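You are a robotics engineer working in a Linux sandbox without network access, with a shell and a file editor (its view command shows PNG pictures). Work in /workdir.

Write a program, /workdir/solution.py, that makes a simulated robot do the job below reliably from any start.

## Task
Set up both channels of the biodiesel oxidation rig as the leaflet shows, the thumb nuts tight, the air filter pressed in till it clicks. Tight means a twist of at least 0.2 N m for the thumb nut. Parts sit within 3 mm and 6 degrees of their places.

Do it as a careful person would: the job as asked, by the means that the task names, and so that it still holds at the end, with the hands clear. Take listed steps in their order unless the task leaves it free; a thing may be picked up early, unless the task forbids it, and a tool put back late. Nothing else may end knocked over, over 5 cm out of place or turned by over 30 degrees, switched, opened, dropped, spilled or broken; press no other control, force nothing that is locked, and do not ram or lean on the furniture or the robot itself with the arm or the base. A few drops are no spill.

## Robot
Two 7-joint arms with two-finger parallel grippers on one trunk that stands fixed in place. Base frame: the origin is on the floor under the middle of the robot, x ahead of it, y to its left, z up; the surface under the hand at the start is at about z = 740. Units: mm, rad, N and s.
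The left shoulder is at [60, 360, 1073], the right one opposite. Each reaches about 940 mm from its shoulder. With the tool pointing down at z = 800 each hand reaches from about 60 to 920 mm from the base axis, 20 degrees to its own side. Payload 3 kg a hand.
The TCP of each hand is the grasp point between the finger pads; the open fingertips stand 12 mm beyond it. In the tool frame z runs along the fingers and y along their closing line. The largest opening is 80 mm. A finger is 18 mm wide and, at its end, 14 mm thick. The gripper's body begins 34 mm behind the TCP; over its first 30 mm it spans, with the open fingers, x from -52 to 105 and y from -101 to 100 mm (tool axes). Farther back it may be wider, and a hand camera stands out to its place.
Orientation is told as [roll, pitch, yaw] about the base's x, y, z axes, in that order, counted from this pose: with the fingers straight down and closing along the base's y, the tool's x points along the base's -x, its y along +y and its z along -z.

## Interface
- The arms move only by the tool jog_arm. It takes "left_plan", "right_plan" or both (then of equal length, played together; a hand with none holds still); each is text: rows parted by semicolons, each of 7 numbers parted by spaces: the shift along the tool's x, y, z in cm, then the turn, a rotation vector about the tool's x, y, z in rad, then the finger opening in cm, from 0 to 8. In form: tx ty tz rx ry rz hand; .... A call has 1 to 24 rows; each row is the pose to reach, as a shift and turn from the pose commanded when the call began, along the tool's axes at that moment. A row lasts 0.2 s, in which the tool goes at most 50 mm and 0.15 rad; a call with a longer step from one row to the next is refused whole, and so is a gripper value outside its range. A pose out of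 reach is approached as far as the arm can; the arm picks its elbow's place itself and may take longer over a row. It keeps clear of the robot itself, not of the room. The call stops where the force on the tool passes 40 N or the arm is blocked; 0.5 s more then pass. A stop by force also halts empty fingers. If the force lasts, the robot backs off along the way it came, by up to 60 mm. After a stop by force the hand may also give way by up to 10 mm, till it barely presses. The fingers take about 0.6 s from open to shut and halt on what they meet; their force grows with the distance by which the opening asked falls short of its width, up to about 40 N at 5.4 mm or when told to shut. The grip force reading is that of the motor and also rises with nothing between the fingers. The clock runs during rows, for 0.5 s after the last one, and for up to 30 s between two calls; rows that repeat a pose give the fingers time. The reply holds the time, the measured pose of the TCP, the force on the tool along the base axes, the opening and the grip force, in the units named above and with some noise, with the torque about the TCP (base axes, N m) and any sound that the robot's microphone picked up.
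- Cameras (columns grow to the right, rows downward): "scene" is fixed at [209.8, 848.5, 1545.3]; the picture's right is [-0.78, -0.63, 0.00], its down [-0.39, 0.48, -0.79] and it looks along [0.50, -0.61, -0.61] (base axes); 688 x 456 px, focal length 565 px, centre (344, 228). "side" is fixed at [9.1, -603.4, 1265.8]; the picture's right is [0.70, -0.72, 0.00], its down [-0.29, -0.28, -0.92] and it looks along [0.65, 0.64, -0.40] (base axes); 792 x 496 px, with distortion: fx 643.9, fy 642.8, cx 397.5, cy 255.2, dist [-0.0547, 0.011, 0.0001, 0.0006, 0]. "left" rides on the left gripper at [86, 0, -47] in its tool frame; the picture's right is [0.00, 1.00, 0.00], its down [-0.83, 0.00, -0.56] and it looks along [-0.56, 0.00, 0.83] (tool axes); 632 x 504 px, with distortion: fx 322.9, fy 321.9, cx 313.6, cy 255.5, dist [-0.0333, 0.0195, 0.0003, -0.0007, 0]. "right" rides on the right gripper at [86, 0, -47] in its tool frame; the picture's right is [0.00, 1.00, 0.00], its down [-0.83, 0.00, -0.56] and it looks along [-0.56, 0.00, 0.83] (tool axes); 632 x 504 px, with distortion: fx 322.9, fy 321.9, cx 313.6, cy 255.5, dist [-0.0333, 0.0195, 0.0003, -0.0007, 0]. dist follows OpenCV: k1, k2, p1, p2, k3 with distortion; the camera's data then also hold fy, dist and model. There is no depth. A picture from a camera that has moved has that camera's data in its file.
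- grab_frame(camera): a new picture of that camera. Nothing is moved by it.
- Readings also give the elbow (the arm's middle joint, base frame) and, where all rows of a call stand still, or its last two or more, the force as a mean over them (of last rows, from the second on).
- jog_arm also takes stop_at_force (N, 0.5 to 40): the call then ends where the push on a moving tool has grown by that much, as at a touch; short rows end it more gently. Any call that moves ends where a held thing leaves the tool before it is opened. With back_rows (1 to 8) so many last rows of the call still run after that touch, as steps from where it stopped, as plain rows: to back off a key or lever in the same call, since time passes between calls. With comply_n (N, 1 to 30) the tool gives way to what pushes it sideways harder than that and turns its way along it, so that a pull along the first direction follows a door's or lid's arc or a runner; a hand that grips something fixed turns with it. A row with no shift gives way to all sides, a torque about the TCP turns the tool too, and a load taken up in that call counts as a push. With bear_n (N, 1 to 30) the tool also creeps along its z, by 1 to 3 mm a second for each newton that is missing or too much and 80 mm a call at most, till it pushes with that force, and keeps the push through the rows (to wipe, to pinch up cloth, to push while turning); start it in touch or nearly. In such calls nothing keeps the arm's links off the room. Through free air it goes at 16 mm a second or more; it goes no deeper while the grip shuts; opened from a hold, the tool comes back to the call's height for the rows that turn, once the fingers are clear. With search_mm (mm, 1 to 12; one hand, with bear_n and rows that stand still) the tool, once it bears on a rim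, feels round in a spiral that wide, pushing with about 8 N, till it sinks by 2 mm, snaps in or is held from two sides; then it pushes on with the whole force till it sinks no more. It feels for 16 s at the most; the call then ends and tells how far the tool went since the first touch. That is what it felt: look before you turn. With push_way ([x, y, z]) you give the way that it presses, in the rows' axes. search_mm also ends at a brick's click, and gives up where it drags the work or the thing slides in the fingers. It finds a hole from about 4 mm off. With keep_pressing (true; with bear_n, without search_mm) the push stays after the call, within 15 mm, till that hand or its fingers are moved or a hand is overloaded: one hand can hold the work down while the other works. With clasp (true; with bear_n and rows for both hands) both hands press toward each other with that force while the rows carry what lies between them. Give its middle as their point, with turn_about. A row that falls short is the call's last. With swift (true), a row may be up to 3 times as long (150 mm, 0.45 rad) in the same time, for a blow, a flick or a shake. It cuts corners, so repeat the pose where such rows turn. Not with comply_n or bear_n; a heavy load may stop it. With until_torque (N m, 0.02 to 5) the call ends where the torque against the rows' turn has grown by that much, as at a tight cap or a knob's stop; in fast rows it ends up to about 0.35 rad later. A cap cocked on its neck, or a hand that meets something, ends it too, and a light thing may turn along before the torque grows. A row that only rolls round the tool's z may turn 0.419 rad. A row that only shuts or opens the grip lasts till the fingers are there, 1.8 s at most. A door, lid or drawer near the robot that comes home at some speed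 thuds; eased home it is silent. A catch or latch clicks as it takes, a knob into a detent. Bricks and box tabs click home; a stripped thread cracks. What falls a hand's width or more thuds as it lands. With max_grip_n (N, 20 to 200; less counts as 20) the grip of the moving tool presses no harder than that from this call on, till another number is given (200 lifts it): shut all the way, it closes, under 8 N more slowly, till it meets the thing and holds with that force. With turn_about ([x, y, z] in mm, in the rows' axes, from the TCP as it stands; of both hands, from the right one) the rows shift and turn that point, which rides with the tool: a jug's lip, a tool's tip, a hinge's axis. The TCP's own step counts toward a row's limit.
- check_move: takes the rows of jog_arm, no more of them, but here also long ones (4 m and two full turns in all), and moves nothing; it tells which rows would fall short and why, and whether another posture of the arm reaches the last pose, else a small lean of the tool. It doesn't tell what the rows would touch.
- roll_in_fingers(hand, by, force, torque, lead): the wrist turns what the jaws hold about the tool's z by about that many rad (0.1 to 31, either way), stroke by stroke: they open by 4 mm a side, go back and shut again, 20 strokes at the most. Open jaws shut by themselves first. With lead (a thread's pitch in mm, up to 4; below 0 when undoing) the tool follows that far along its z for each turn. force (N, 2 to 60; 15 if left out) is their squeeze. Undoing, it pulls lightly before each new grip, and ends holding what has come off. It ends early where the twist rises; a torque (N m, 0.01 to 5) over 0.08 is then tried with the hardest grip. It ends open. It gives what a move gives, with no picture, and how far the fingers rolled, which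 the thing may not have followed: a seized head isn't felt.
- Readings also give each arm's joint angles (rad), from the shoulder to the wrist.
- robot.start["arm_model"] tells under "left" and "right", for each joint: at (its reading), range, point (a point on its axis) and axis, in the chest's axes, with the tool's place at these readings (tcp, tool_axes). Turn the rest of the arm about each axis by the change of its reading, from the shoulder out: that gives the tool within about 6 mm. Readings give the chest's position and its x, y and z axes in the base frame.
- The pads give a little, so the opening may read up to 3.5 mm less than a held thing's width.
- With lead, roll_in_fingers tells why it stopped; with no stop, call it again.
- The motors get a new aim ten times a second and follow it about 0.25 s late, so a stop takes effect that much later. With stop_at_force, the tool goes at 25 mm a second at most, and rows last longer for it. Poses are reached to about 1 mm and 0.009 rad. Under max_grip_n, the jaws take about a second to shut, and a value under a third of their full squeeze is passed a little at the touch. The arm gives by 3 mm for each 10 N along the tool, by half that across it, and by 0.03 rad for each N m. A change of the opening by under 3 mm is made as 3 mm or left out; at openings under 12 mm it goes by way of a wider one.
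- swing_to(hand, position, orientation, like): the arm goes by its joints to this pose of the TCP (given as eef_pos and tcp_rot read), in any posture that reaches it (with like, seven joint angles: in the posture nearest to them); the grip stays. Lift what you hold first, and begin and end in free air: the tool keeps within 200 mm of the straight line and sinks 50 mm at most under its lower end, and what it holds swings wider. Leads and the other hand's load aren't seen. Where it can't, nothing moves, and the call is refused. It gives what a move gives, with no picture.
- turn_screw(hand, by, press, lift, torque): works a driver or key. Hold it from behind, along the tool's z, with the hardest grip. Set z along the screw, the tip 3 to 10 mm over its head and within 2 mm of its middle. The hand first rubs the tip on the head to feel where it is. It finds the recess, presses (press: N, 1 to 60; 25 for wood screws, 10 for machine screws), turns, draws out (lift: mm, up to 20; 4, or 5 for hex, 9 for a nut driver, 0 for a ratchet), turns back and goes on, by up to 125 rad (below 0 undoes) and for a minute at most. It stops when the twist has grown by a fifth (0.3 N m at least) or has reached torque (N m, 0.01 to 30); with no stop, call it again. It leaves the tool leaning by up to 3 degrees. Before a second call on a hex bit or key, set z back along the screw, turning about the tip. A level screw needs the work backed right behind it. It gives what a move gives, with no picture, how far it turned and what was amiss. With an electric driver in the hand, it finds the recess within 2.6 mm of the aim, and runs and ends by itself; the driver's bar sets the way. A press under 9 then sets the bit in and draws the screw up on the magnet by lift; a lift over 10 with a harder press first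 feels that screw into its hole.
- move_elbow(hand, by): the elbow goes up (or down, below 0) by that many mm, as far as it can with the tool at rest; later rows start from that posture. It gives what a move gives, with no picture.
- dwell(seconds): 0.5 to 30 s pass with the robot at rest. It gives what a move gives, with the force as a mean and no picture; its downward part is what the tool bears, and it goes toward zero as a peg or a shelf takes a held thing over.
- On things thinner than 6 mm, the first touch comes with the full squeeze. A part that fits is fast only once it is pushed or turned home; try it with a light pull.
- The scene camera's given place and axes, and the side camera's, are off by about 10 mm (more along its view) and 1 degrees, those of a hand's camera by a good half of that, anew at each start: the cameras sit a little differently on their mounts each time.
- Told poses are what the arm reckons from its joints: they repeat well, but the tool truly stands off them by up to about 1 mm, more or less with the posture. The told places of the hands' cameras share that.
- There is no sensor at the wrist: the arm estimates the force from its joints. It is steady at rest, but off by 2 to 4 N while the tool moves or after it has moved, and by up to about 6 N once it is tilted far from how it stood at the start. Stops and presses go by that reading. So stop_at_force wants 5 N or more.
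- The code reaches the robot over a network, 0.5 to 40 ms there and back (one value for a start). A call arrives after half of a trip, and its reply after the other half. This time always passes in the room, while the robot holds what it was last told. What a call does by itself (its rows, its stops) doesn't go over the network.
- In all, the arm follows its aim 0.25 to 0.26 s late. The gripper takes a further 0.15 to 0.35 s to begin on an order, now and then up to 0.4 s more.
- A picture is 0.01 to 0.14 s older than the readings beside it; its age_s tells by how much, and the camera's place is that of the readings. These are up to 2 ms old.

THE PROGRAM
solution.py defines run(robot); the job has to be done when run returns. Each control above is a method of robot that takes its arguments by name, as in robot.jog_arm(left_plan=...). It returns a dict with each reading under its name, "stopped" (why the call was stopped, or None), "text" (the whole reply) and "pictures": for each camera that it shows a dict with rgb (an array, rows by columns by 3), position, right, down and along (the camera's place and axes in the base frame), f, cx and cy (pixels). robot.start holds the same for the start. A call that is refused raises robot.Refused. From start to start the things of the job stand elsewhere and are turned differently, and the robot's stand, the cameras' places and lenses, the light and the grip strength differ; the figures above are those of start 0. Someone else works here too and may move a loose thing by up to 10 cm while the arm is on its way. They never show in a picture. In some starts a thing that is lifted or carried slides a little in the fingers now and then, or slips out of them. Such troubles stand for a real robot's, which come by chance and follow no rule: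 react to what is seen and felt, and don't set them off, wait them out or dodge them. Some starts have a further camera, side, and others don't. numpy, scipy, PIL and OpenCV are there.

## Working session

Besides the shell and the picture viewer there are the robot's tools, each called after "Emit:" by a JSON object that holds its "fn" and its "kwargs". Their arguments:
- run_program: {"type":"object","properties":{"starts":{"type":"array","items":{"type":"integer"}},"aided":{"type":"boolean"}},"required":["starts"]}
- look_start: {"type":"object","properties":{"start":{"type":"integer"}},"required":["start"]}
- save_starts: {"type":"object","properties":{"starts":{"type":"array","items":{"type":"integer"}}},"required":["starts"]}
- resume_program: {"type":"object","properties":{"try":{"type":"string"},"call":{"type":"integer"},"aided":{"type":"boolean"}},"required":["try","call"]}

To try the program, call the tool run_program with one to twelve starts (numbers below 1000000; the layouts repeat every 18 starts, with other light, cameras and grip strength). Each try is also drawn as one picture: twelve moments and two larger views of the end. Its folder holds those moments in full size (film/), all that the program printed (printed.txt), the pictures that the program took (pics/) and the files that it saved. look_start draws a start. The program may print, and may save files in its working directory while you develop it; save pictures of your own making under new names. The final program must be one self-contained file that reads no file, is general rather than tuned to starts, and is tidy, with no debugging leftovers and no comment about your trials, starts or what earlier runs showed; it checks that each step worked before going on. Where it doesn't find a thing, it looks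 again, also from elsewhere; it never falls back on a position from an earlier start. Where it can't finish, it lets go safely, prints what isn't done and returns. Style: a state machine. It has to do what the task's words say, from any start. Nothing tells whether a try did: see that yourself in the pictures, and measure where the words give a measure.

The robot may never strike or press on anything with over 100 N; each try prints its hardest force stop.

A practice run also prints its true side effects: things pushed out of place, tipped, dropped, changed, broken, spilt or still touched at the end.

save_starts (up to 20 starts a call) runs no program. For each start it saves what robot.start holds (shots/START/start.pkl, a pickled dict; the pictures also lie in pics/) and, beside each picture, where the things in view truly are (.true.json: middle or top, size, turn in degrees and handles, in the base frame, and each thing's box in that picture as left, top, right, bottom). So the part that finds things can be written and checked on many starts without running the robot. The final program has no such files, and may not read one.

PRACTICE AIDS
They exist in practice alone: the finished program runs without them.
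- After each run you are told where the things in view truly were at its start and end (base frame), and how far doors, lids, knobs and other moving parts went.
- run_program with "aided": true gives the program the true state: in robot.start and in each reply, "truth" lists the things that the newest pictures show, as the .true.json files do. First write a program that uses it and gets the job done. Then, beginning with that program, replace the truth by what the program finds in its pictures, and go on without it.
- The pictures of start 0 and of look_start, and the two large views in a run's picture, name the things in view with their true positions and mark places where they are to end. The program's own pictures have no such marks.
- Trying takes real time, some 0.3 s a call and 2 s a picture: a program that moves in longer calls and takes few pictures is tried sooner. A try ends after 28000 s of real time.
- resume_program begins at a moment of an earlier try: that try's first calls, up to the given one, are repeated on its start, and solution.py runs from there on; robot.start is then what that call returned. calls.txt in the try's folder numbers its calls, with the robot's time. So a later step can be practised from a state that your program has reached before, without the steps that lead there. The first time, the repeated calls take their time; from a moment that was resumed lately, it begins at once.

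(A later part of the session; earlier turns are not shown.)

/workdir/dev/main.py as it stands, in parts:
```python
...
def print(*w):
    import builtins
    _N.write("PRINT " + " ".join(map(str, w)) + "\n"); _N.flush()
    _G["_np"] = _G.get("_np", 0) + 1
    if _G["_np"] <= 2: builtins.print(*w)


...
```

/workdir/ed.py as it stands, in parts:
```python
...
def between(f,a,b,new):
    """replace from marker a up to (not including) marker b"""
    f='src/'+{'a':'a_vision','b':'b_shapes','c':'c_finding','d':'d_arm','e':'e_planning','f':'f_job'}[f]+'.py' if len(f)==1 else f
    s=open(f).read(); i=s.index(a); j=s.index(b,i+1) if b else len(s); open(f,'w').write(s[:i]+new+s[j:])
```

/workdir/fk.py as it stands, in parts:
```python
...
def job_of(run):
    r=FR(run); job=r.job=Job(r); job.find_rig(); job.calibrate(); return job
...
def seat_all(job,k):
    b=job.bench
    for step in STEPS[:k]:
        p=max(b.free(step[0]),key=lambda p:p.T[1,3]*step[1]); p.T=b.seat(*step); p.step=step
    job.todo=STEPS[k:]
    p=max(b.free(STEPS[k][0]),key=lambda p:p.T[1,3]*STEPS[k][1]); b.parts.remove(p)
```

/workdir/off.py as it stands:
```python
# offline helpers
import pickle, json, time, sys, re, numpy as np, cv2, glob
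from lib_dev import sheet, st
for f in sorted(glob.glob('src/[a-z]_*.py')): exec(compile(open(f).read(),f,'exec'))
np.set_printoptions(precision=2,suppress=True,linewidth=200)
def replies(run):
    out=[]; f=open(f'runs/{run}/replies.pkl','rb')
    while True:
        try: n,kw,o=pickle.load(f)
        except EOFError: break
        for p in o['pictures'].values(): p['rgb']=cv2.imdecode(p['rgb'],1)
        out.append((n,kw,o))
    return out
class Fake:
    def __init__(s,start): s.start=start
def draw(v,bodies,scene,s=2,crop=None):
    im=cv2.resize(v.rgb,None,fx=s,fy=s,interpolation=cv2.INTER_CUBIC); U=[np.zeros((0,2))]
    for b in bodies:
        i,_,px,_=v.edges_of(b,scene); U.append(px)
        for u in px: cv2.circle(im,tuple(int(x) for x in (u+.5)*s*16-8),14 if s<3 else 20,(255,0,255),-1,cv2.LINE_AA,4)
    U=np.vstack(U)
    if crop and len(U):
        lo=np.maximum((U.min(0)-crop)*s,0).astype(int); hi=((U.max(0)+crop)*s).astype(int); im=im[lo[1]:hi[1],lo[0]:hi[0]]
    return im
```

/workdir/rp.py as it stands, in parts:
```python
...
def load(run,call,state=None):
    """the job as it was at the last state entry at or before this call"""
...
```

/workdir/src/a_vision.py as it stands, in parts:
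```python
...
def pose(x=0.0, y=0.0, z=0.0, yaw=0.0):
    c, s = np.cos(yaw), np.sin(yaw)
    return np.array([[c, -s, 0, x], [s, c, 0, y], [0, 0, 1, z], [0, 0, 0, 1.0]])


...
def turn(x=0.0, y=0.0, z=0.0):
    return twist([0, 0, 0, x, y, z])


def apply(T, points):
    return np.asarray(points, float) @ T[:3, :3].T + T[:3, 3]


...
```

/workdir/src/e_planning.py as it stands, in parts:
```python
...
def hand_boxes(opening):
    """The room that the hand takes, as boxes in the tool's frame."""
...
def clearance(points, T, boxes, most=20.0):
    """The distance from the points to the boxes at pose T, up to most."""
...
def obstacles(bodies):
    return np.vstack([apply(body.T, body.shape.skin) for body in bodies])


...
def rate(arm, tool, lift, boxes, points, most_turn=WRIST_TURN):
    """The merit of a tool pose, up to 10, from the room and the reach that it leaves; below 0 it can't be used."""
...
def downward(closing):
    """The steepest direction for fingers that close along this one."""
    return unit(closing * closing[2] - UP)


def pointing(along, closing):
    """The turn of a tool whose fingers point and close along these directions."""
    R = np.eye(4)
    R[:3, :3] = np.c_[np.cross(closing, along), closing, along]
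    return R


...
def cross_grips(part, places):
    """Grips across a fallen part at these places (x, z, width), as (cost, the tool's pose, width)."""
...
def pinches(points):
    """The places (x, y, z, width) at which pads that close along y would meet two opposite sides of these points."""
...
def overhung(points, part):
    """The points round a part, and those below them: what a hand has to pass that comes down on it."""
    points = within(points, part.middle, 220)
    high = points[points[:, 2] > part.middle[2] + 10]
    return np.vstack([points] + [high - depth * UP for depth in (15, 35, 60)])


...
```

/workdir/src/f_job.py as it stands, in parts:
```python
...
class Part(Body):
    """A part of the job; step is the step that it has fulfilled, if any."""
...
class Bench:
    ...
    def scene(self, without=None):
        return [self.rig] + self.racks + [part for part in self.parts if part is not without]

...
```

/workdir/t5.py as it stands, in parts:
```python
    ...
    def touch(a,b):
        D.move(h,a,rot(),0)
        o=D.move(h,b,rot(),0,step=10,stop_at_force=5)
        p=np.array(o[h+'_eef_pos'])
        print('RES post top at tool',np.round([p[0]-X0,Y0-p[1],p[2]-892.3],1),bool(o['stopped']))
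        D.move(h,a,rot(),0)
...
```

```bash
cd /workdir && cat src/b_shapes.py && cat o32.py && cat dev/topple2.py dev/nonuts.py && cat build.py && diff src_032/e_planning.py src/e_planning.py
```

```text
# ---------------------------------------------------------------- the rig and its parts
# Sizes in mm. The rig's origin is on the bench between the wells, x to the back, y to channel A.
# A part's origin is on its main axis at its lowest point.

DECK = 55.0
WELL_Y, POST_Y, RING_Y, PORT_X, PORT_Y = 42.0, 77.0, 117.0, 50.0, 35.0
AIR_X, PROBE_X = 50.0, -38.0
RACK_TOP = 42.0
OUTER_LEG = {"bridge": 28.0}    # how far the legs are off the origin, where none is on it


def rig_shape():
    s = Shape()
    s.boxes.append((-60, -153, 0, 70, 153, DECK))
    s.line((-60, -72, DECK), (-60, 72, DECK))
    s.line((70, -72, DECK), (70, 72, DECK), (1, 0, 0), 1)
    s.circle(AIR_X, 0, DECK, 3.0, 1)
    s.circle(PROBE_X, 0, DECK, 2.3, 1)
    for side in (1, -1):
        s.line((-56, side * 76, DECK - 0.6), (66, side * 76, DECK - 0.6), (0, side, 0), 1)
        s.circle(0, side * WELL_Y, DECK, 20.4, 1)
        s.circle(0, side * RING_Y, DECK + 7, 25.6, -1)
        s.circle(0, side * RING_Y, DECK + 8, 30, 1)
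        s.circle(0, side * RING_Y, DECK, 30, 1)
        s.circle(0, side * RING_Y, DECK, 25.6, -1)
        for a in np.linspace(0, 2 * np.pi, 40, endpoint=False):
            s.cylinders.append((27.8 * np.cos(a), side * RING_Y + 27.8 * np.sin(a), DECK, DECK + 7.5, 2.4))
        s.cylinder(0, side * POST_Y, DECK, 125, 6.5, (False, True))
        s.cylinder(0, side * POST_Y, 125, 151.2, 4, (False, False))
        s.circle(0, side * POST_Y, 152.3, 3.1)
        s.cylinder(PORT_X, side * PORT_Y, DECK, 123.4, 4.9, (False, False))
        s.cylinder(PORT_X, side * PORT_Y, 123.4, 141.4, 7.4)
        s.circle(PORT_X, side * PORT_Y, 140.8, 3.2, 1)
    s.paint("black", [(x, y, DECK) for x in (-10, 10) for y in (-WELL_Y, WELL_Y)])
    return s.done()


def sleeve_shape():
    s = Shape()
    s.cylinder(0, 0, 1, 46, 20, (True, False))
    s.cylinder(0, 0, 46, 58, 23)
    s.circle(0, 0, 58, 17.5)
    return s.done()


def glass_shape(r, height):
    s = Shape(clear=True)
    s.cylinder(0, 0, 0.4, height - 0.3, r - 0.15)
    s.circle(0, 0, height - 0.3, r - 2)
    s.circle(0, 0, height - 16, r + 0.2)
    s.circle(0, 0, height - 13, r + 0.2)
    s.paint("glass", [(0, 0, z) for z in np.linspace(0.4, 0.9, 8) * height])
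    return s.done()


def plate(s, r, ear, ear_r, z0, z1):
    """A drop-shaped plate whose ear lies on the x axis."""
    a = np.arccos((r - ear_r) / ear)
    for z in (z0, z1):
        s.circle(0, 0, z, r, start=a, end=2 * np.pi - a)
        s.circle(ear, 0, z, ear_r, start=-a, end=a)
        s.circle(ear, 0, z, 4.4)
        for side in (1, -1):
            n = np.array([np.cos(a), side * np.sin(a), 0])
            s.line(n * r + (0, 0, z), n * ear_r + (ear, 0, z), n)
    for t in np.linspace(0, 1, 9):
        s.cylinders.append((t * ear, 0, z0, z1, r + t * (ear_r - r)))


def cover_shape():
    s = Shape()
    plate(s, 26.85, 40, 8.85, 7, 15)
    s.circle(-9, 0, 15, 6.3, 1)
    s.cylinder(12, 0, 15, 23, 6.4)
    s.circle(12, 0, 22.6, 3.25, 1)
    s.cylinder(0, 0, 0, 7, 21, (True, False))
    s.circle(-9, 0, 0, 6.3, 1)
    s.circle(12, 0, 0, 3.25, 1)
    s.paint("blue", [(x, y, 15) for x, y in ((-21, 0), (-8, 17), (-8, -17), (10, 16), (10, -16), (28, 6), (28, -6))])
    return s.done()


def head_shape():
    s = Shape()
    plate(s, 18.85, 35, 8.85, 7, 15)
    s.circle(7, 0, 15, 3.35, 1)
    s.circle(-7, 0, 15, 3.35, 1)
    s.cylinder(0, 0, 0, 7, 12, (True, False))
    s.circle(7, 0, 0, 3.35, 1)
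    s.circle(-7, 0, 0, 3.35, 1)
    s.paint("red", [(x, y, 15) for x, y in ((-14, 0), (0, 12), (0, -12), (14, 8), (14, -8), (24, 0))])
    return s.done()


def nut_shape():
    s = Shape()
    s.cylinder(0, 0, 4, 14, 13)
    s.cylinder(0, 0, 0, 4, 8, (True, False))
    s.circle(0, 0, 14, 4, 1)
    s.circle(0, 0, 0, 4, 1)
    s.paint("black", [(x, y, 11) for x, y in ((7, 0), (-7, 0), (0, 7), (0, -7))])
    return s.done()


def lance_shape():
    """The long leg on the z axis, the short one 50 mm along x."""
    s = Shape()
    s.cylinder(0, 0, 0, 105, 2.9, (True, False))
    s.cylinder(50, 0, 93, 105, 2.9, (True, False))
    for x in (0, 50):
        s.cylinder(x, 0, 105, 111.5, 4.85)
        s.cylinder(x, 0, 111.5, 130, 2.9, (False, False))
    s.box((14, -5.8, 132.6), (36, 5.8, 146.8))
    s.boxes += [(-2, -2.9, 130, 13, 2.9, 142), (37, -2.9, 130, 52, 2.9, 142)]
    s.paint("green", [(x, 0, 140) for x in (19, 25, 31)] + [(0, 0, 108), (50, 0, 108)])
    return s.done()


def bridge_shape():
    s = Shape()
    for x in (-28, 28):
        s.cylinder(x, 0, 0, 14, 3, (True, False))
        s.cylinder(x, 0, 14, 20, 4.85)
        s.cylinder(x, 0, 20, 39, 2.8, (False, False))
    s.box((-11.7, -5.8, 41.5), (11.7, 5.8, 55.6))
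    s.boxes += [(-30, -2.8, 39, -13, 2.8, 51), (13, -2.8, 39, 30, 2.8, 51)]
    s.paint("yellow", [(x, 0, 48.5) for x in (-7, 0, 7)] + [(-28, 0, 17), (28, 0, 17)])
    return s.done()


def electrode_shape():
    s = Shape()
    s.cylinder(0, 0, 0, 58, 5.9, (True, False))
    s.cylinder(0, 0, 58, 82.5, 8.9)
    s.circle(0, 0, 84, 7.5)
    s.paint("black", [(0, 0, z) for z in (42, 50, 58, 66)])
    return s.done()


def probe_shape():
    s = Shape()
    s.cylinder(0, 0, 0.5, 36, 1.9, (True, False))
    s.cylinder(0, 0, 36, 64.5, 7)
    s.circle(0, 0, 66, 5.5)
    s.paint("orange", [(0, 0, z) for z in (42, 51, 60)])
    return s.done()


def filter_shape():
    s = Shape()
    s.cylinder(0, 0, 1.5, 12, 2.8, (True, False))
    s.cylinder(0, 0, 12.5, 56, 11)
    s.circle(0, 0, 26, 11)
    s.circle(0, 0, 44, 11)
    s.circle(0, 0, 58, 9)
    s.paint("sky", [(0, 0, z) for z in (29, 33, 37, 41)], 11)
    return s.done()


def rack_shape(depth, width):
    s = Shape()
    s.box((-depth / 2, -width / 2, 0), (depth / 2, width / 2, RACK_TOP), foot=False)
    return s.done()


SHAPES = {"rig": rig_shape(), "sleeve": sleeve_shape(), "tube": glass_shape(16, 120),
          "cup": glass_shape(25, 70), "cover": cover_shape(), "head": head_shape(), "nut": nut_shape(),
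          "lance": lance_shape(), "bridge": bridge_shape(), "electrode": electrode_shape(),
          "probe": probe_shape(), "filter": filter_shape(),
          "glass rack": rack_shape(76, 204), "electrode rack": rack_shape(80, 210)}

# What each rack holds, and where in its own frame.
SLOTS = {"glass rack": [("lance", pose(-23.5, -83.5, 5) @ turn(y=0.022)),
                        ("lance", pose(-23.5, -41.5, 5) @ turn(y=0.022)),
                        ("tube", pose(-1, 5.5, 6)), ("tube", pose(-1, 65.5, 6))],
         "electrode rack": [("bridge", pose(30, 55, 28, np.pi / 2)), ("bridge", pose(30, -45, 28, np.pi / 2)),
                            ("electrode", pose(-20, 85, 6)), ("electrode", pose(-20, 35, 6)),
                            ("probe", pose(-20, -20, 6)), ("filter", pose(-20, -75, 30))]}


def full_rack(name):
    """A rack with all that it holds, in the colour of its first two parts."""
    s = Shape()
    s.add(SHAPES[name], np.eye(4))
    for kind, slot in SLOTS[name]:
        s.add(SHAPES[kind], slot)
    first = [(SHAPES[kind], slot) for kind, slot in SLOTS[name][:2]]
    s.paint(first[0][0].colour, np.vstack([apply(slot, shape.spots) for shape, slot in first]))
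    return s.done()
from fk import *
import fk
fk.VERB=False; job=job_of('032_start120'); seat_all(job,1); b=job.bench
p=Part('probe',pickle.load(open('/tmp/p120.pkl','rb'))[0]); b.parts.append(p); job.part=p
t=time.time(); print(len(list(fallen_grips(p))),time.time()-t)
def show(h): print(h and (round(h.merit,1),h.arm.name,h.aim,round(h.width,1),apply(inv(job.part.T),h.take[:3,3]),h.take[:3,1],h.take[:3,2],(h.put[:3,3]).round()))
t=time.time(); show(job.plan([job.arms[-1],job.arms[1]])); print(time.time()-t)
b.parts.remove(p)
for name in KINDS:
  for up in FALLEN[name][0][:2]:
    p=Part(name,pose(620,0,BENCH)@resting_turns(SHAPES[name],up)[3]); job.part=p
    pts=obstacles([b.rig]+b.racks); t=time.time()
    h=plan_aside([job.arms[1]],p,b.rig.T,0,pts,pts); print(name,up,'%.1f s'%(time.time()-t),end=' '); show(h)

_choose = Job.choose
def choose(self):
    while self.todo and self.todo[0] in SKIP:
        p = Part("nut", self.bench.seat(*self.todo[0])); p.step = self.todo.pop(0); self.bench.parts.append(p)
        self.bench.parts.remove(max(self.bench.free("nut"), key=lambda q: q.T[1, 3] * p.step[1])) if 0 else None
    return _choose(self)
Job.choose = choose
_carry = Job.carry; _DONE = set(); _rng = None
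def carry(self):
    global _rng
    if _rng is None: _rng = np.random.default_rng(int(abs(self.bench.rig.T[0, 3]) * 1000))
    step, arm, part = self.todo[0], self.arm, self.part
    if step in _DONE or self.setbacks > 1: return _carry(self)
    _DONE.add(step)
    if part.name in FLIP and part.name not in _DONE and (_rng.random() < 0.5 or sum(s[0] == part.name for s in self.todo) == 1 or part.name == "nut"):
        _DONE.add(part.name); other = self.arms[-arm.side]
        meeting = apply(self.bench.rig.T, (-150, 0, 245)) * (1, 0, 1)
        self.travel(arm, tool_pose(meeting, -arm.side * np.pi / 2, -np.pi / 2)); self.see_held()
        _, z, w = FALLEN[part.name][1][0]; T = arm.tool @ self.held
        y = arm.tool[:3, 0]; R = np.eye(4); opts = []
        for s in (1, -1):
            R = np.eye(4); R[:3, :3] = np.c_[np.cross(s * y, T[:3, 2]), s * y, T[:3, 2]]; R[:3, 3] = apply(T, (0, 0, z))
            opts.append((abs(other.winding(R) - other.easy_heading(R)), s, R))
        take = min(opts)[2]; other.local = other.frame; other.opening = w + 12
        other.move(take @ pose(z=-80)); other.move(take @ pose(z=-20)); other.move(take, step=5, stop_at_force=8); other.grip(0)
        note("FLIP", part.name, other.gap)
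        arm.load = None; arm.grip(self.hold.width + 14); arm.move(arm.goal @ pose(z=-90), step=20); self.held = None; self.rest(arm)
        self.arm = other; self.held = inv(take) @ T; pts = obstacles(self.bench.scene(part))
        for k in range(999):
            spot = np.array([_rng.uniform(570, 660), other.side * _rng.uniform(120, 400), BENCH])
            if np.linalg.norm(pts[:, :2] - spot[:2], axis=1).min() > 62 - k / 50:
                tool = tool_pose(spot, other.azimuth(spot) - 0.7 * other.side + _rng.uniform(-2, 2))
                tool = raised(tool, BENCH + 3 - apply(tool @ self.held, part.shape.skin)[:, 2].min())
                if clearance(pts, tool, hand_boxes(w + 12)) > 8: break
        self.travel(other, raised(tool, 20)); other.move(tool, step=4, stop_at_force=8); other.grip(w + 12); other.move(raised(tool, 90))
        raise Slipped
    if _rng.random() > CHANCE: return _carry(self)
    start = arm.goal; h = _rng.uniform(15, 85)
    note("DROP", part.name, h)
    arm.move(raised(start, h) @ turn(*_rng.normal(0, 0.12 if part.name in LOOSE and h > 25 else 0.01, 2)), step=35); start = arm.goal; arm.load = None
    arm.opening = min(self.hold.width + 12, 80)
    arm.play([raised(start, 8 * k) for k in range(1, 8)])
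    raise Slipped
Job.carry = carry

_choose = Job.choose
def choose(self):
    while self.todo and self.todo[0][0] == "nut":
        p = Part("nut", self.bench.seat(*self.todo[0])); p.step = self.todo.pop(0); self.bench.parts.append(p)
    return _choose(self)
Job.choose = choose
#!/usr/bin/env python3
"""build.py [--stop kind,side] [--resume run.start:call:state,...] [--extra file]"""
import sys, glob, pickle, base64, re
a=sys.argv[1:]; stop=None; res={}; extra=''
if '--stop' in a: k,s=a[a.index('--stop')+1].split(','); stop=(k,int(s))
if '--resume' in a:
  for item in a[a.index('--resume')+1].split(','):
    run,call,want=item.split(':'); call=int(call); run=run.replace('.','_start')
    log=open(f'runs/{run}/log.txt').read(); t=float(re.search(r'time_s: ([\d.]+)',log[log.index('\n#%d '%call):])[1])
    f=open(f'runs/{run}/states.pkl','rb')
    while True:
        n,state,blob=pickle.load(f)
        if n==call and want==state: res[t]=(n,state,base64.b64encode(blob).decode()); print('resume at',n,state,t); break
if '--extra' in a: extra=open(a[a.index('--extra')+1]).read()
src=''.join(open(f).read() for f in sorted(glob.glob('src/[a-f]_*.py')))
src+=open('dev/rec.py').read()+'\nDEV_STOP=%r\nDEV_RESUME=%r\n'%(stop,res)+open('dev/main.py').read()+extra
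compile(src,'solution.py','exec'); open('solution.py','w').write(src)
198a199,213
> def pinches(points):
>     """The places (x, y, z, width) at which pads that close along y would meet two opposite sides of these points."""
>     (x0, _, z0), (x1, _, z1) = points.min(0), points.max(0)
>     for x in np.arange(x0 + 4, x1 - 3, 6):
>         column = points[np.abs(points[:, 0] - x) < 9]
>         for z in np.arange(z0 - 8, z1 - 4, 2):
>             q = column[column[:, 2] < z + 12] - (x, 0, z)
>             if len(q):
>                 lo, hi = q[:, 1].min(), q[:, 1].max()
>                 ends = np.array([q[np.abs(q[:, 1] - y) < 0.5].mean(0) for y in (lo, hi)])[:, ::2]
>                 on_pads = (np.abs(ends - (0, 2)) < (5, 7.5)).all()
>                 if on_pads and 5 < hi - lo < WIDE_OPEN - TAKE and np.linalg.norm(ends[0] - ends[1]) < 4:
>                     yield x, (lo + hi) / 2, z, hi - lo
> 
> 
201,207c216,232
<     axis, length, kind = part.T[:3, 2], part.shape.hi[2], part.kind
<     yield from cross_grips(part, FALLEN[part.name][1])
<     if abs(axis[2]) < 0.45 and not kind.facings:
<         yield from cross_grips(part, [(0, kind.grip[2] - 8, kind.width)])
<         for way, pitch in product((1, -1), PITCHES) if length + TAKE < WIDE_OPEN else ():
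<             take = pose(*part.middle) @ pointing(downward(axis), way * axis) @ turn(y=pitch)
<             yield 6 * abs(pitch), take @ pose(z=-max(least_rise(take, length), part.shape.girth - 6)), length
---
>     skin = apply(part.T, part.shape.skin)
>     ways = [(np.cos(a), np.sin(a), 0) for a in np.arange(32) * np.pi / 16] + [UP, -UP]
>     for closing, pitch in product(np.array(ways) @ part.T[:3, :3].T, PITCHES + (-0.7, 0.7)):
>         R = pointing(downward(closing), closing) @ turn(y=pitch)
>         for *place, width in pinches(apply(inv(R), skin)) if abs(closing[2]) < 0.6 else ():
>             take = R @ pose(*place)
>             lever = np.linalg.norm(apply(inv(take), skin.mean(0)) * (1, 0, 0.7))
>             cost = 4 * abs(pitch) + 4 * abs(closing[2]) + 0.1 * lever
>             if clearance(skin, take, hand_boxes(width + TAKE), 3.0) > 2.5:
>                 yield from ((cost + 15 * abs(skew), take @ turn(z=skew), width) for skew in (0, -0.13, 0.13))
> 
> 
> def overhung(points, part):
>     """The points round a part, and those below them: what a hand has to pass that comes down on it."""
>     points = within(points, part.middle, 220)
>     high = points[points[:, 2] > part.middle[2] + 10]
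>     return np.vstack([points] + [high - depth * UP for depth in (15, 35, 60)])
213c238
<         options = fallen_grips(part)
---
>         options, crowd = fallen_grips(part), overhung(crowd, part)
220c245
<     for cost, take, width in options:
---
>     for cost, take, width in sorted(options, key=lambda option: option[0]):
223c248,250
<             merit = min(rate(arm, take, 100, boxes, crowd), rate(arm, shift @ take, 100, boxes, points))
---
>             put = raised(shift @ take, max(BENCH + 0.5 - lowest(shift @ take, boxes), 0) * part.askew)
>             merit = rate(arm, take, 100, boxes, crowd)
>             merit = merit if merit < 0 else min(merit, rate(arm, put, 100, boxes, points))
225c252
<                 best = Hold(merit - cost, arm, take, shift @ take, width)
---
>                 best = Hold(merit - cost, arm, take, put, width)
252,253c279
<     best, points = None, within(points, part.middle, 220)
<     points = np.vstack([points, points - 20 * UP])
---
>     best, points = None, overhung(points, part)
```

```bash
cd /workdir && cat rp.py fk.py dev/rec.py; ls dev; cat nt.sh sum.sh; cat layouts.txt | head -40
```

```text
# offline replay helpers
from off import *
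import io
from show import reps
_G=globals()
class Replay:
    Refused=Exception
    def __init__(s,R,n): s.R,s.n=R,n
    def __getattr__(s,name):
        def call(**kw):
            s.n+=1
            while s.R[s.n][0]!=name if s.n in s.R else s.n<2000: s.n+=1
            return s.reply(s.n)
        return call
    def reply(s,n):
        o=dict(s.R[n][2]); o['pictures']={c:dict(p,rgb=cv2.imdecode(p['rgb'],1)) for c,p in o['pictures'].items()}; return o
def states(run):
    out=[]; f=open(f'runs/{run}/states.pkl','rb')
    while True:
        try: out.append(pickle.load(f))
        except EOFError: return out
_cache={}
def load(run,call,state=None):
    """the job as it was at the last state entry at or before this call"""
    run=run.replace('.','_start')
    if run not in _cache: _cache[run]=(reps(run),states(run))
    R,S=_cache[run]
    n,name,blob=[s for s in S if s[0]<=call and state in (None,s[1])][-1]
    rob=Replay(R,n)
    class U(pickle.Unpickler):
        def persistent_load(s,p): return {"robot": lambda: rob, "class": lambda: _G[p[1]], "shape": lambda: SHAPES[p[1]], "kind": lambda: KINDS[p[1]], "none": lambda: None}[p[0]]()
    job=U(io.BytesIO(blob)).load(); job.state_name=name
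    return job
def view_at(run,call):
    job=load(run,call-1); rob=job.robot; o=rob.reply(call); name=list(o['pictures'])[0]
    arm=job.arms[1 if name=='left' else -1]
    arm.gap=next(rob.R[k][2][name+'_finger_gap'] for k in range(call,-1,-1) if name+'_finger_gap' in rob.R[k][2])
    rob.n=call-1
    return job,arm,job.look(arm)
def note(*w):
    if VERB and w[0]!='STATE': print(*["%.2f"%x if isinstance(x,float) else x for x in w])
VERB=False
import off; off.note=note
# offline job from the pics/ of a run without recordings
from off import *
import off
VERB=True
def note(*w):
    if VERB and w[0]!='STATE': print(*["%.2f"%x if isinstance(x,float) else x for x in w])
off.note=note
def pic(run,n,cam=None):
    f=[f for f in glob.glob(f'runs/{run}/pics/{n:03d}_*.png') if f.endswith((cam or 'left')+'.png') or (cam is None and f.endswith('right.png'))][0]
    p=json.load(open(f[:-4]+'.json')); p['rgb']=cv2.imread(f)[:,:,::-1].copy(); return f.split('_')[-1][:-4],p
class FR:
    Refused=KeyError
    def __init__(s,run):
        s.run=run; s0=st(0); s.seq=sorted(int(f.split('/')[-1][:3]) for f in glob.glob(f'runs/{run}/pics/*t.png'))[2:]
        s.start=dict(s0,pictures={c:pic(run,0,c)[1] for c in('left','right')}); s.job=None
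        for c in('left','right'): s.start.update(s.rd(c,camera_pose(s.start['pictures'][c])@inv(MOUNT),80))
    def rd(s,c,T,gap):
        return {c+'_eef_pos':list(T[:3,3]),c+'_tcp_rot':list(Rotation.from_matrix((T@DOWN)[:3,:3]).as_euler('xyz')),c+'_finger_gap':gap,c+'_force':[0,0,0],c+'_grasp_force':0,c+'_elbow':[0,0,2000],'stopped':None,'text':''}
    def jog_arm(s,**kw):
        c='left' if 'left_plan' in kw else 'right'; arm=s.job.arms[1 if c=='left' else -1]
        v=np.array(kw[c+'_plan'].split(';')[-1].split(),float)
        return s.rd(c,arm.aim@twist(np.r_[v[:3]*10,v[3:6]]),v[6]*10)
    def grab_frame(s,camera):
        c,p=pic(s.run,s.seq.pop(0)); assert c==camera
        arm=s.job.arms[1 if c=='left' else -1]; arm.reply.update(s.rd(c,camera_pose(p)@inv(MOUNT),arm.gap))
        return dict(pictures={c:p})
def job_of(run):
    r=FR(run); job=r.job=Job(r); job.find_rig(); job.calibrate(); return job
def view_of(job,n,gap):
    c,p=pic(job.robot.run,n); arm=job.arms[1 if c=='left' else -1]; arm.gap=gap; job.robot.seq=[n]; return job.look(arm)
def seat_all(job,k):
    b=job.bench
    for step in STEPS[:k]:
        p=max(b.free(step[0]),key=lambda p:p.T[1,3]*step[1]); p.T=b.seat(*step); p.step=step
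    job.todo=STEPS[k:]
    p=max(b.free(STEPS[k][0]),key=lambda p:p.T[1,3]*STEPS[k][1]); b.parts.remove(p)


# ================================================================ dev recorder
import pickle, time as _time


class Recorder:
    def __init__(self, robot):
        self._r = robot; self.start = robot.start; self.Refused = robot.Refused; self.n = 0; self.t = robot.start.get("time_s", 0)
        self.log = open("log.txt", "w"); self.f = open("replies.pkl", "wb"); self._dump("start", {}, robot.start)

    def _dump(self, name, kw, o):
        o = dict(o); P = {}
        for c, p in o.get("pictures", {}).items():
            if c in ("left", "right"):
                p = dict(p); p["rgb"] = cv2.imencode(".png", np.asarray(p["rgb"]))[1]; P[c] = p
        o["pictures"] = P
        pickle.dump((name, kw, o), self.f); self.f.flush()

    def __getattr__(self, name):
        def call(**kw):
            self.n += 1
            self.log.write("\n#%d %s %s\n" % (self.n, name, {k: (v if not isinstance(v, str) or len(v) < 20 else "%d rows ..%s" % (v.count(";") + 1, v.split(";")[-1])) for k, v in kw.items()}))
            o = getattr(self._r, name)(**kw)
            self.t = o.get("time_s", self.t)
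            self.log.write(o.get("text", "") + "\nSTOPPED=%s KEYS=%s\n" % (o.get("stopped"), [k for k in o if not k.startswith(("left_", "right_", "chest")) and k not in ("text", "stopped", "time_s", "pictures")])); self.log.flush()
            self._dump(name, kw, o)
            return o
        return call
drops.py
hand.py
main.py
nonuts.py
rec.py
survey.py
topple.py
topple2.py
x1.py
x2.py
x3.py
#!/bin/bash
# nt.sh run.start [from-pattern] : compact notes
f=runs/${1/./_start}/notes.txt
sed -n "/${2:-=== }/,\$p" $f | grep -v -e PRINT -e ' -- ' ${3:+-e "$3"} | sed -e 's/  */ /g' -e 's/\[ /[/g' -e 's/ \]/]/g' -e 's/(\(0\.[0-9][0-9]\)[0-9]*)/\1/' -e 's/-0\. /0 /g;s/ 0\. / 0 /g' | cut -c1-220
#!/bin/bash
# sum.sh run : events
for d in runs/$1_start*; do echo "## $d: $(awk '/^===/{s=$2 $3} /SETBACK/{printf "%s%s@%s:%s ", (s!=p?s:""), "", $1, $4; p=s} /SLID/{printf "[slid %s@%s] ", s, $1}' $d/notes.txt | tr -d "[]'()" | cut -c1-600)"; done
0 ['scene', 'right', 'left', 'side'] [601.5, 224.9, 1118.8] [527.8, -179.0, 1127.2] [-0.0, 0.2, 1073.0] [1.0, 0.0, 0.0]
     ('air lance', (780.0, 258.0, 817.0)) 0.0 [60.0, 12.0, 147.0] [742.0, 891.0]
     ('air lance', (780.0, 300.0, 817.0)) 0.0 [60.0, 12.0, 147.0] [742.0, 891.0]
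     ('cup cover', (580.0, 318.0, 752.0)) -95.0 [76.0, 54.0, 23.0] [740.0, 763.0]
     ('cup cover', (591.0, -207.0, 752.0)) 109.0 [76.0, 54.0, 23.0] [740.0, 763.0]
     ('electrode', (757.0, -210.0, 788.0)) -90.0 [18.0, 18.0, 84.0] [746.0, 830.0]
     ('electrode', (757.0, -160.0, 788.0)) -90.0 [18.0, 18.0, 84.0] [746.0, 830.0]
     ('heat sleeve', (668.0, 232.0, 769.0)) -104.0 [46.0, 46.0, 58.0] [740.0, 798.0]
     ('heat sleeve', (686.0, -180.0, 769.0)) -109.0 [46.0, 46.0, 58.0] [740.0, 798.0]
     ('measuring cup', (596.0, -307.0, 775.0)) -93.0 [50.0, 50.0, 70.0] [740.0, 810.0]
     ('measuring cup', (609.0, 402.0, 775.0)) -86.0 [50.0, 50.0, 70.0] [740.0, 810.0]
     ('reaction tube', (775.0, 347.0, 806.0)) -90.0 [32.0, 32.0, 120.0] [746.0, 866.0]
     ('reaction tube', (775.0, 407.0, 806.0)) -90.0 [32.0, 32.0, 120.0] [746.0, 866.0]
     ('tube head', (568.0, 178.0, 747.0)) 124.0 [63.0, 38.0, 15.0] [740.0, 755.0]
     ('tube head', (605.0, -97.0, 747.0)) -49.0 [63.0, 38.0, 15.0] [740.0, 755.0]
     ('vapour bridge', (807.0, -290.0, 796.0)) -90.0 [66.0, 12.0, 56.0] [768.0, 824.0]
     ('vapour bridge', (807.0, -190.0, 796.0)) -90.0 [66.0, 12.0, 56.0] [768.0, 824.0]
1 ['scene', 'right', 'left', 'side'] [469.3, 250.6, 1064.4] [489.0, -191.6, 1081.5] [0.1, -0.1, 1073.2] [1.0, -0.0002, 0.0]
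     ('air lance', (780.0, 258.0, 817.0)) 0.0 [60.0, 12.0, 147.0] [742.0, 891.0]
     ('air lance', (780.0, 300.0, 817.0)) 0.0 [60.0, 12.0, 147.0] [742.0, 891.0]
     ('cup cover', (590.0, -179.0, 752.0)) 67.0 [76.0, 54.0, 23.0] [740.0, 763.0]
     ('cup cover', (592.0, 290.0, 752.0)) -106.0 [76.0, 54.0, 23.0] [740.0, 763.0]
     ('electrode', (757.0, -210.0, 788.0)) -90.0 [18.0, 18.0, 84.0] [746.0, 830.0]
     ('electrode', (757.0, -160.0, 788.0)) -90.0 [18.0, 18.0, 84.0] [746.0, 830.0]
     ('heat sleeve', (682.0, -164.0, 769.0)) -86.0 [46.0, 46.0, 58.0] [740.0, 798.0]
     ('heat sleeve', (688.0, 245.0, 769.0)) -97.0 [46.0, 46.0, 58.0] [740.0, 798.0]
     ('measuring cup', (635.0, -313.0, 775.0)) -94.0 [50.0, 50.0, 70.0] [740.0, 810.0]
     ('measuring cup', (652.0, 408.0, 775.0)) -83.0 [50.0, 50.0, 70.0] [740.0, 810.0]
     ('reaction tube', (775.0, 347.0, 806.0)) -90.0 [32.0, 32.0, 120.0] [746.0, 866.0]
     ('reaction tube', (775.0, 407.0, 806.0)) -90.0 [32.0, 32.0, 120.0] [746.0, 866.0]
     ('tube head', (563.0, 179.0, 747.0)) 111.0 [63.0, 38.0, 15.0] [740.0, 755.0]
     ('tube head', (586.0, -79.0, 747.0)) -89.0 [63.0, 38.0, 15.0] [740.0, 755.0]
     ('vapour bridge', (807.0, -290.0, 796.0)) -90.0 [66.0, 12.0, 56.0] [768.0, 824.0]
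     ('vapour bridge', (807.0, -190.0, 796.0)) -90.0 [66.0, 12.0, 56.0] [768.0, 824.0]
2 ['scene', 'right', 'left', 'side'] [628.2, 265.3, 1115.0] [527.7, -184.6, 1117.4] [-0.0, -0.1, 1072.8] [1.0, 0.0, 0.0]
     ('air lance', (780.0, 258.0, 817.0)) 0.0 [60.0, 12.0, 147.0] [742.0, 891.0]
     ('air lance', (780.0, 300.0, 817.0)) 0.0 [60.0, 12.0, 147.0] [742.0, 891.0]
     ('cup cover', (592.0, -223.0, 752.0)) 95.0 [76.0, 54.0, 23.0] [740.0, 763.0]
     ('cup cover', (612.0, 293.0, 752.0)) -89.0 [76.0, 54.0, 23.0] [740.0, 763.0]
     ('electrode', (757.0, -210.0, 788.0)) -90.0 [18.0, 18.0, 84.0] [746.0, 830.0]
```

```bash
cd /workdir && cat ed.py && python3 - <<'EOF'
from ed import *
between('e','def pinches(points):','def overhung(', '''def pinches(points):
    """Where pads that close along y would meet two opposite sides of these points: the TCP, the width and how far
    toward the fingertips they touch."""
    (x0, _, z0), (x1, _, z1) = points.min(0), points.max(0)
    for x in np.arange(x0 + 4, x1 - 3, 6):
        column = points[np.abs(points[:, 0] - x) < 9]
        for z in np.arange(z0 - 8, z1 - 4, 2):
            q = column[column[:, 2] < z + 12] - (x, 0, z)
            if len(q):
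                lo, hi = q[:, 1].min(), q[:, 1].max()
                ends = np.array([q[np.abs(q[:, 1] - y) < 0.5].mean(0) for y in (lo, hi)])[:, ::2]
                on_pads = (np.abs(ends - (0, 2)) < (5, 7.5)).all()
                if on_pads and 5 < hi - lo < WIDE_OPEN - TAKE and np.linalg.norm(ends[0] - ends[1]) < 4:
                    yield (x, (lo + hi) / 2, z), hi - lo, max(ends[:, 1].max(), 0)


def fallen_grips(part):
    """All grips that will do for shifting a fallen part, as (cost, the tool's pose, width)."""
    yield from cross_grips(part, FALLEN[part.name][1])
    skin = apply(part.T, part.shape.skin)
    for way, pitch in product([(np.cos(a), np.sin(a), 0) for a in np.arange(32) * np.pi / 16] + [UP, -UP],
                              PITCHES + (-0.7, 0.7)):
        closing = part.T[:3, :3] @ way
        R = pointing(downward(closing), closing) @ turn(y=pitch)
        for place, width, rise in pinches(apply(inv(R), skin)) if abs(closing[2]) < 0.6 else ():
            take = R @ pose(*place)
            lever = np.linalg.norm(apply(inv(take), skin.mean(0)) * (1, 0, 0.7))
            cost = 2 + 6 * abs(pitch) + 6 * abs(closing[2]) + 0.08 * rise ** 2 + 0.1 * lever + 0.03 * width
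            if clearance(skin, take, hand_boxes(width + TAKE), 3.0) > 2.5:
                yield from ((cost + 15 * abs(skew), take @ turn(z=skew), width) for skew in (0, -0.13, 0.13))


''')
EOF
python3 o32.py
```

```text
def sub(f,a,b,n=1):
    f='src/'+{'a':'a_vision','b':'b_shapes','c':'c_finding','d':'d_arm','e':'e_planning','f':'f_job'}[f]+'.py' if len(f)==1 else f
    s=open(f).read(); assert s.count(a)>=1,(f,a); assert n==0 or s.count(a)==1,('many',f,a); open(f,'w').write(s.replace(a,b))
def between(f,a,b,new):
    """replace from marker a up to (not including) marker b"""
    f='src/'+{'a':'a_vision','b':'b_shapes','c':'c_finding','d':'d_arm','e':'e_planning','f':'f_job'}[f]+'.py' if len(f)==1 else f
    s=open(f).read(); i=s.index(a); j=s.index(b,i+1) if b else len(s); open(f,'w').write(s[:i]+new+s[j:])
12183 1.1474254131317139
(np.float64(-11.1), 'right', 'aside', np.float64(64.0), array([10.2,  4.7, 32.5]), array([-0.12,  0.99,  0.01]), array([ 0.64,  0.09, -0.76]), array([ 557., -269.,  774.]))
13.109977006912231
filter (1, 0, 0) 3.0 s (np.float64(2.6), 'left', 'aside', 22, array([ 8.22,  1.92, 30.  ]), array([-0.65,  0.73, -0.23]), array([ 0.15, -0.17, -0.97]), array([603., 282., 759.]))
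probe (1, 0, 0) 2.5 s (np.float64(-4.6), 'left', 'aside', np.float64(13.9), array([ 7.74,  0.  , 60.86]), array([-0.34,  0.94,  0.03]), array([ 0.18,  0.09, -0.98]), array([580., 269., 755.]))
sleeve (1, 0, 0.07) 4.3 s (np.float64(7.1), 'left', 'aside', 40, array([ 0.,  0., 30.]), array([-0.6 ,  0.77, -0.23]), array([ 0.14, -0.18, -0.97]), array([604., 281., 762.]))
sleeve (0, 0, -1) 5.9 s (np.float64(9.9), 'left', 'aside', 40, array([ 0.,  0., 22.]), array([ 0.34,  0.94, -0.  ]), array([-0., -0., -1.]), array([604., 281., 776.]))
tube (1, 0, 0) 8.0 s (np.float64(6.0), 'left', 'aside', 32, array([ 3.05,  0.4 , 70.62]), array([-0.31,  0.94, -0.13]), array([ 0.23, -0.06, -0.97]), array([594., 278., 759.]))
cup (1, 0, 0) 7.0 s (np.float64(5.0), 'left', 'aside', np.float64(49.7), array([ 2.85,  0.  , 46.4 ]), array([-0.44,  0.9 ,  0.  ]), array([-0.,  0., -1.]), array([594., 276., 767.]))
cup (0, 0, -1) 6.6 s (np.float64(9.9), 'left', 'aside', 50, array([ 0.,  0., 24.]), array([ 0.34,  0.94, -0.  ]), array([-0., -0., -1.]), array([604., 281., 786.]))
cover (0.24, 0, -0.97) 2.8 s (np.float64(1.4), 'left', 'aside', np.float64(53.7), array([2.81, 1.16, 2.06]), array([-0.19,  0.98, -0.09]), array([ 0.02, -0.09, -1.  ]), array([612., 288., 760.]))
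head (0, 0, -1) 1.6 s (np.float64(4.4), 'left', 'aside', 24, array([ 0., -0., -9.]), array([ 0.65,  0.76, -0.  ]), array([-0., -0., -1.]), array([614., 288., 764.]))
nut (0, 0, -1) 2.1 s (np.float64(8.6), 'left', 'aside', 26, array([ 0.09,  0.15, -0.35]), array([ 0.24,  0.97, -0.  ]), array([ 0.19, -0.05, -0.98]), array([604., 281., 754.]))
lance (0, 1, 0) 5.3 s (np.float64(-1.9), 'left', 'aside', np.float64(14.2), array([ 21.29,  11.1 , 139.7 ]), array([ 0.31, -0.95,  0.  ]), array([ 0.61,  0.2 , -0.76]), array([581., 217., 757.]))
lance (0, -1, 0) 5.3 s (np.float64(-2.0), 'left', 'aside', np.float64(14.2), array([ 21.29, -11.1 , 139.7 ]), array([ 0.31, -0.95, -0.  ]), array([ 0.61,  0.2 , -0.76]), array([540., 343., 757.]))
electrode (1, 0, 0) 4.0 s (np.float64(1.4), 'left', 'aside', 12, array([ 8.62,  1.12, 47.76]), array([-0.42,  0.9 , -0.13]), array([ 0.23, -0.03, -0.97]), array([599., 280., 757.]))
bridge (0, 1, 0) 1.6 s (np.float64(-3.1), 'left', 'aside', np.float64(51.0), array([-28.56,   9.8 ,  25.5 ]), array([ 0.49, -0.87,  0.  ]), array([ 0., -0., -1.]), array([578., 269., 755.]))
```

```bash
cd /workdir && cat > o33.py <<'EOF'
from fk import *
import fk
fk.VERB=False; job=job_of('032_start120'); seat_all(job,1); b=job.bench
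p=Part('probe',pickle.load(open('/tmp/p120.pkl','rb'))[0]); b.parts.append(p); job.part=p
print(apply(inv(b.rig.T)@p.T,[(0,0,0),(0,0,36),(0,0,66)]))
pts=overhung(obstacles(b.scene(p)),p)
res=[]
for arm in job.arms.values():
  for cost,take,width in fallen_grips(p):
    m=rate(arm,take,100,hand_boxes(min(width+TAKE,80)),pts)
    if m>0: res.append((m-cost,m,cost,arm.name,width,apply(inv(p.T),take[:3,3]),take[:3,1],take[:3,2]))
res.sort(key=lambda r:-r[0]); print(len(res))
for r in res[:12]: print(*[np.round(x,2) if not isinstance(x,str) else x for x in r])
EOF
python3 o33.py; ls runs/032_start120/pics | tail -5
```

```text
[[-42.55  35.55  62.39]
 [-37.94  -0.16  62.12]
 [-34.1  -29.91  61.89]]
45
-0.51 9.61 10.12 left 11.52 [13.09 -0.   48.45] [0.99 0.12 0.  ] [ 0.  0. -1.]
-0.55 9.43 9.98 right 11.52 [13.08  0.   46.39] [-0.99 -0.12 -0.  ] [ 0.  0. -1.]
-0.83 9.3 10.12 right 11.52 [13.09 -0.   48.45] [0.99 0.12 0.  ] [ 0.  0. -1.]
-2.27 9.66 11.93 left 11.52 [13.   -0.   36.45] [ 1.   -0.01  0.  ] [ 0.  0. -1.]
-3.07 4.81 7.87 left 13.9 [ 7.05 -0.   42.5 ] [0.99 0.12 0.  ] [ 0.  0. -1.]
-3.3 4.76 8.06 right 13.9 [ 7.08  0.   46.43] [-0.99 -0.12 -0.  ] [ 0.  0. -1.]
-3.36 6.5 9.85 left 11.52 [13.05 -0.   42.45] [0.99 0.12 0.  ] [ 0.  0. -1.]
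-3.43 4.81 8.24 left 13.9 [ 7.09 -0.   48.5 ] [0.99 0.12 0.  ] [ 0.  0. -1.]
-3.74 4.5 8.24 right 13.9 [ 7.09 -0.   48.5 ] [0.99 0.12 0.  ] [ 0.  0. -1.]
-3.85 4.76 8.61 right 13.9 [ 7.12 -0.   52.43] [-0.99 -0.12 -0.  ] [ 0.  0. -1.]
-4.52 6.63 11.14 right 64.0 [ 9.    3.05 32.5 ] [-0.12  0.99  0.01] [-0.    0.01 -1.  ]
-4.55 6.59 11.14 left 64.0 [ 9.    3.05 32.5 ] [-0.12  0.99  0.01] [-0.    0.01 -1.  ]
204_left.png
206_left.json
206_left.png
209_left.json
209_left.png
```

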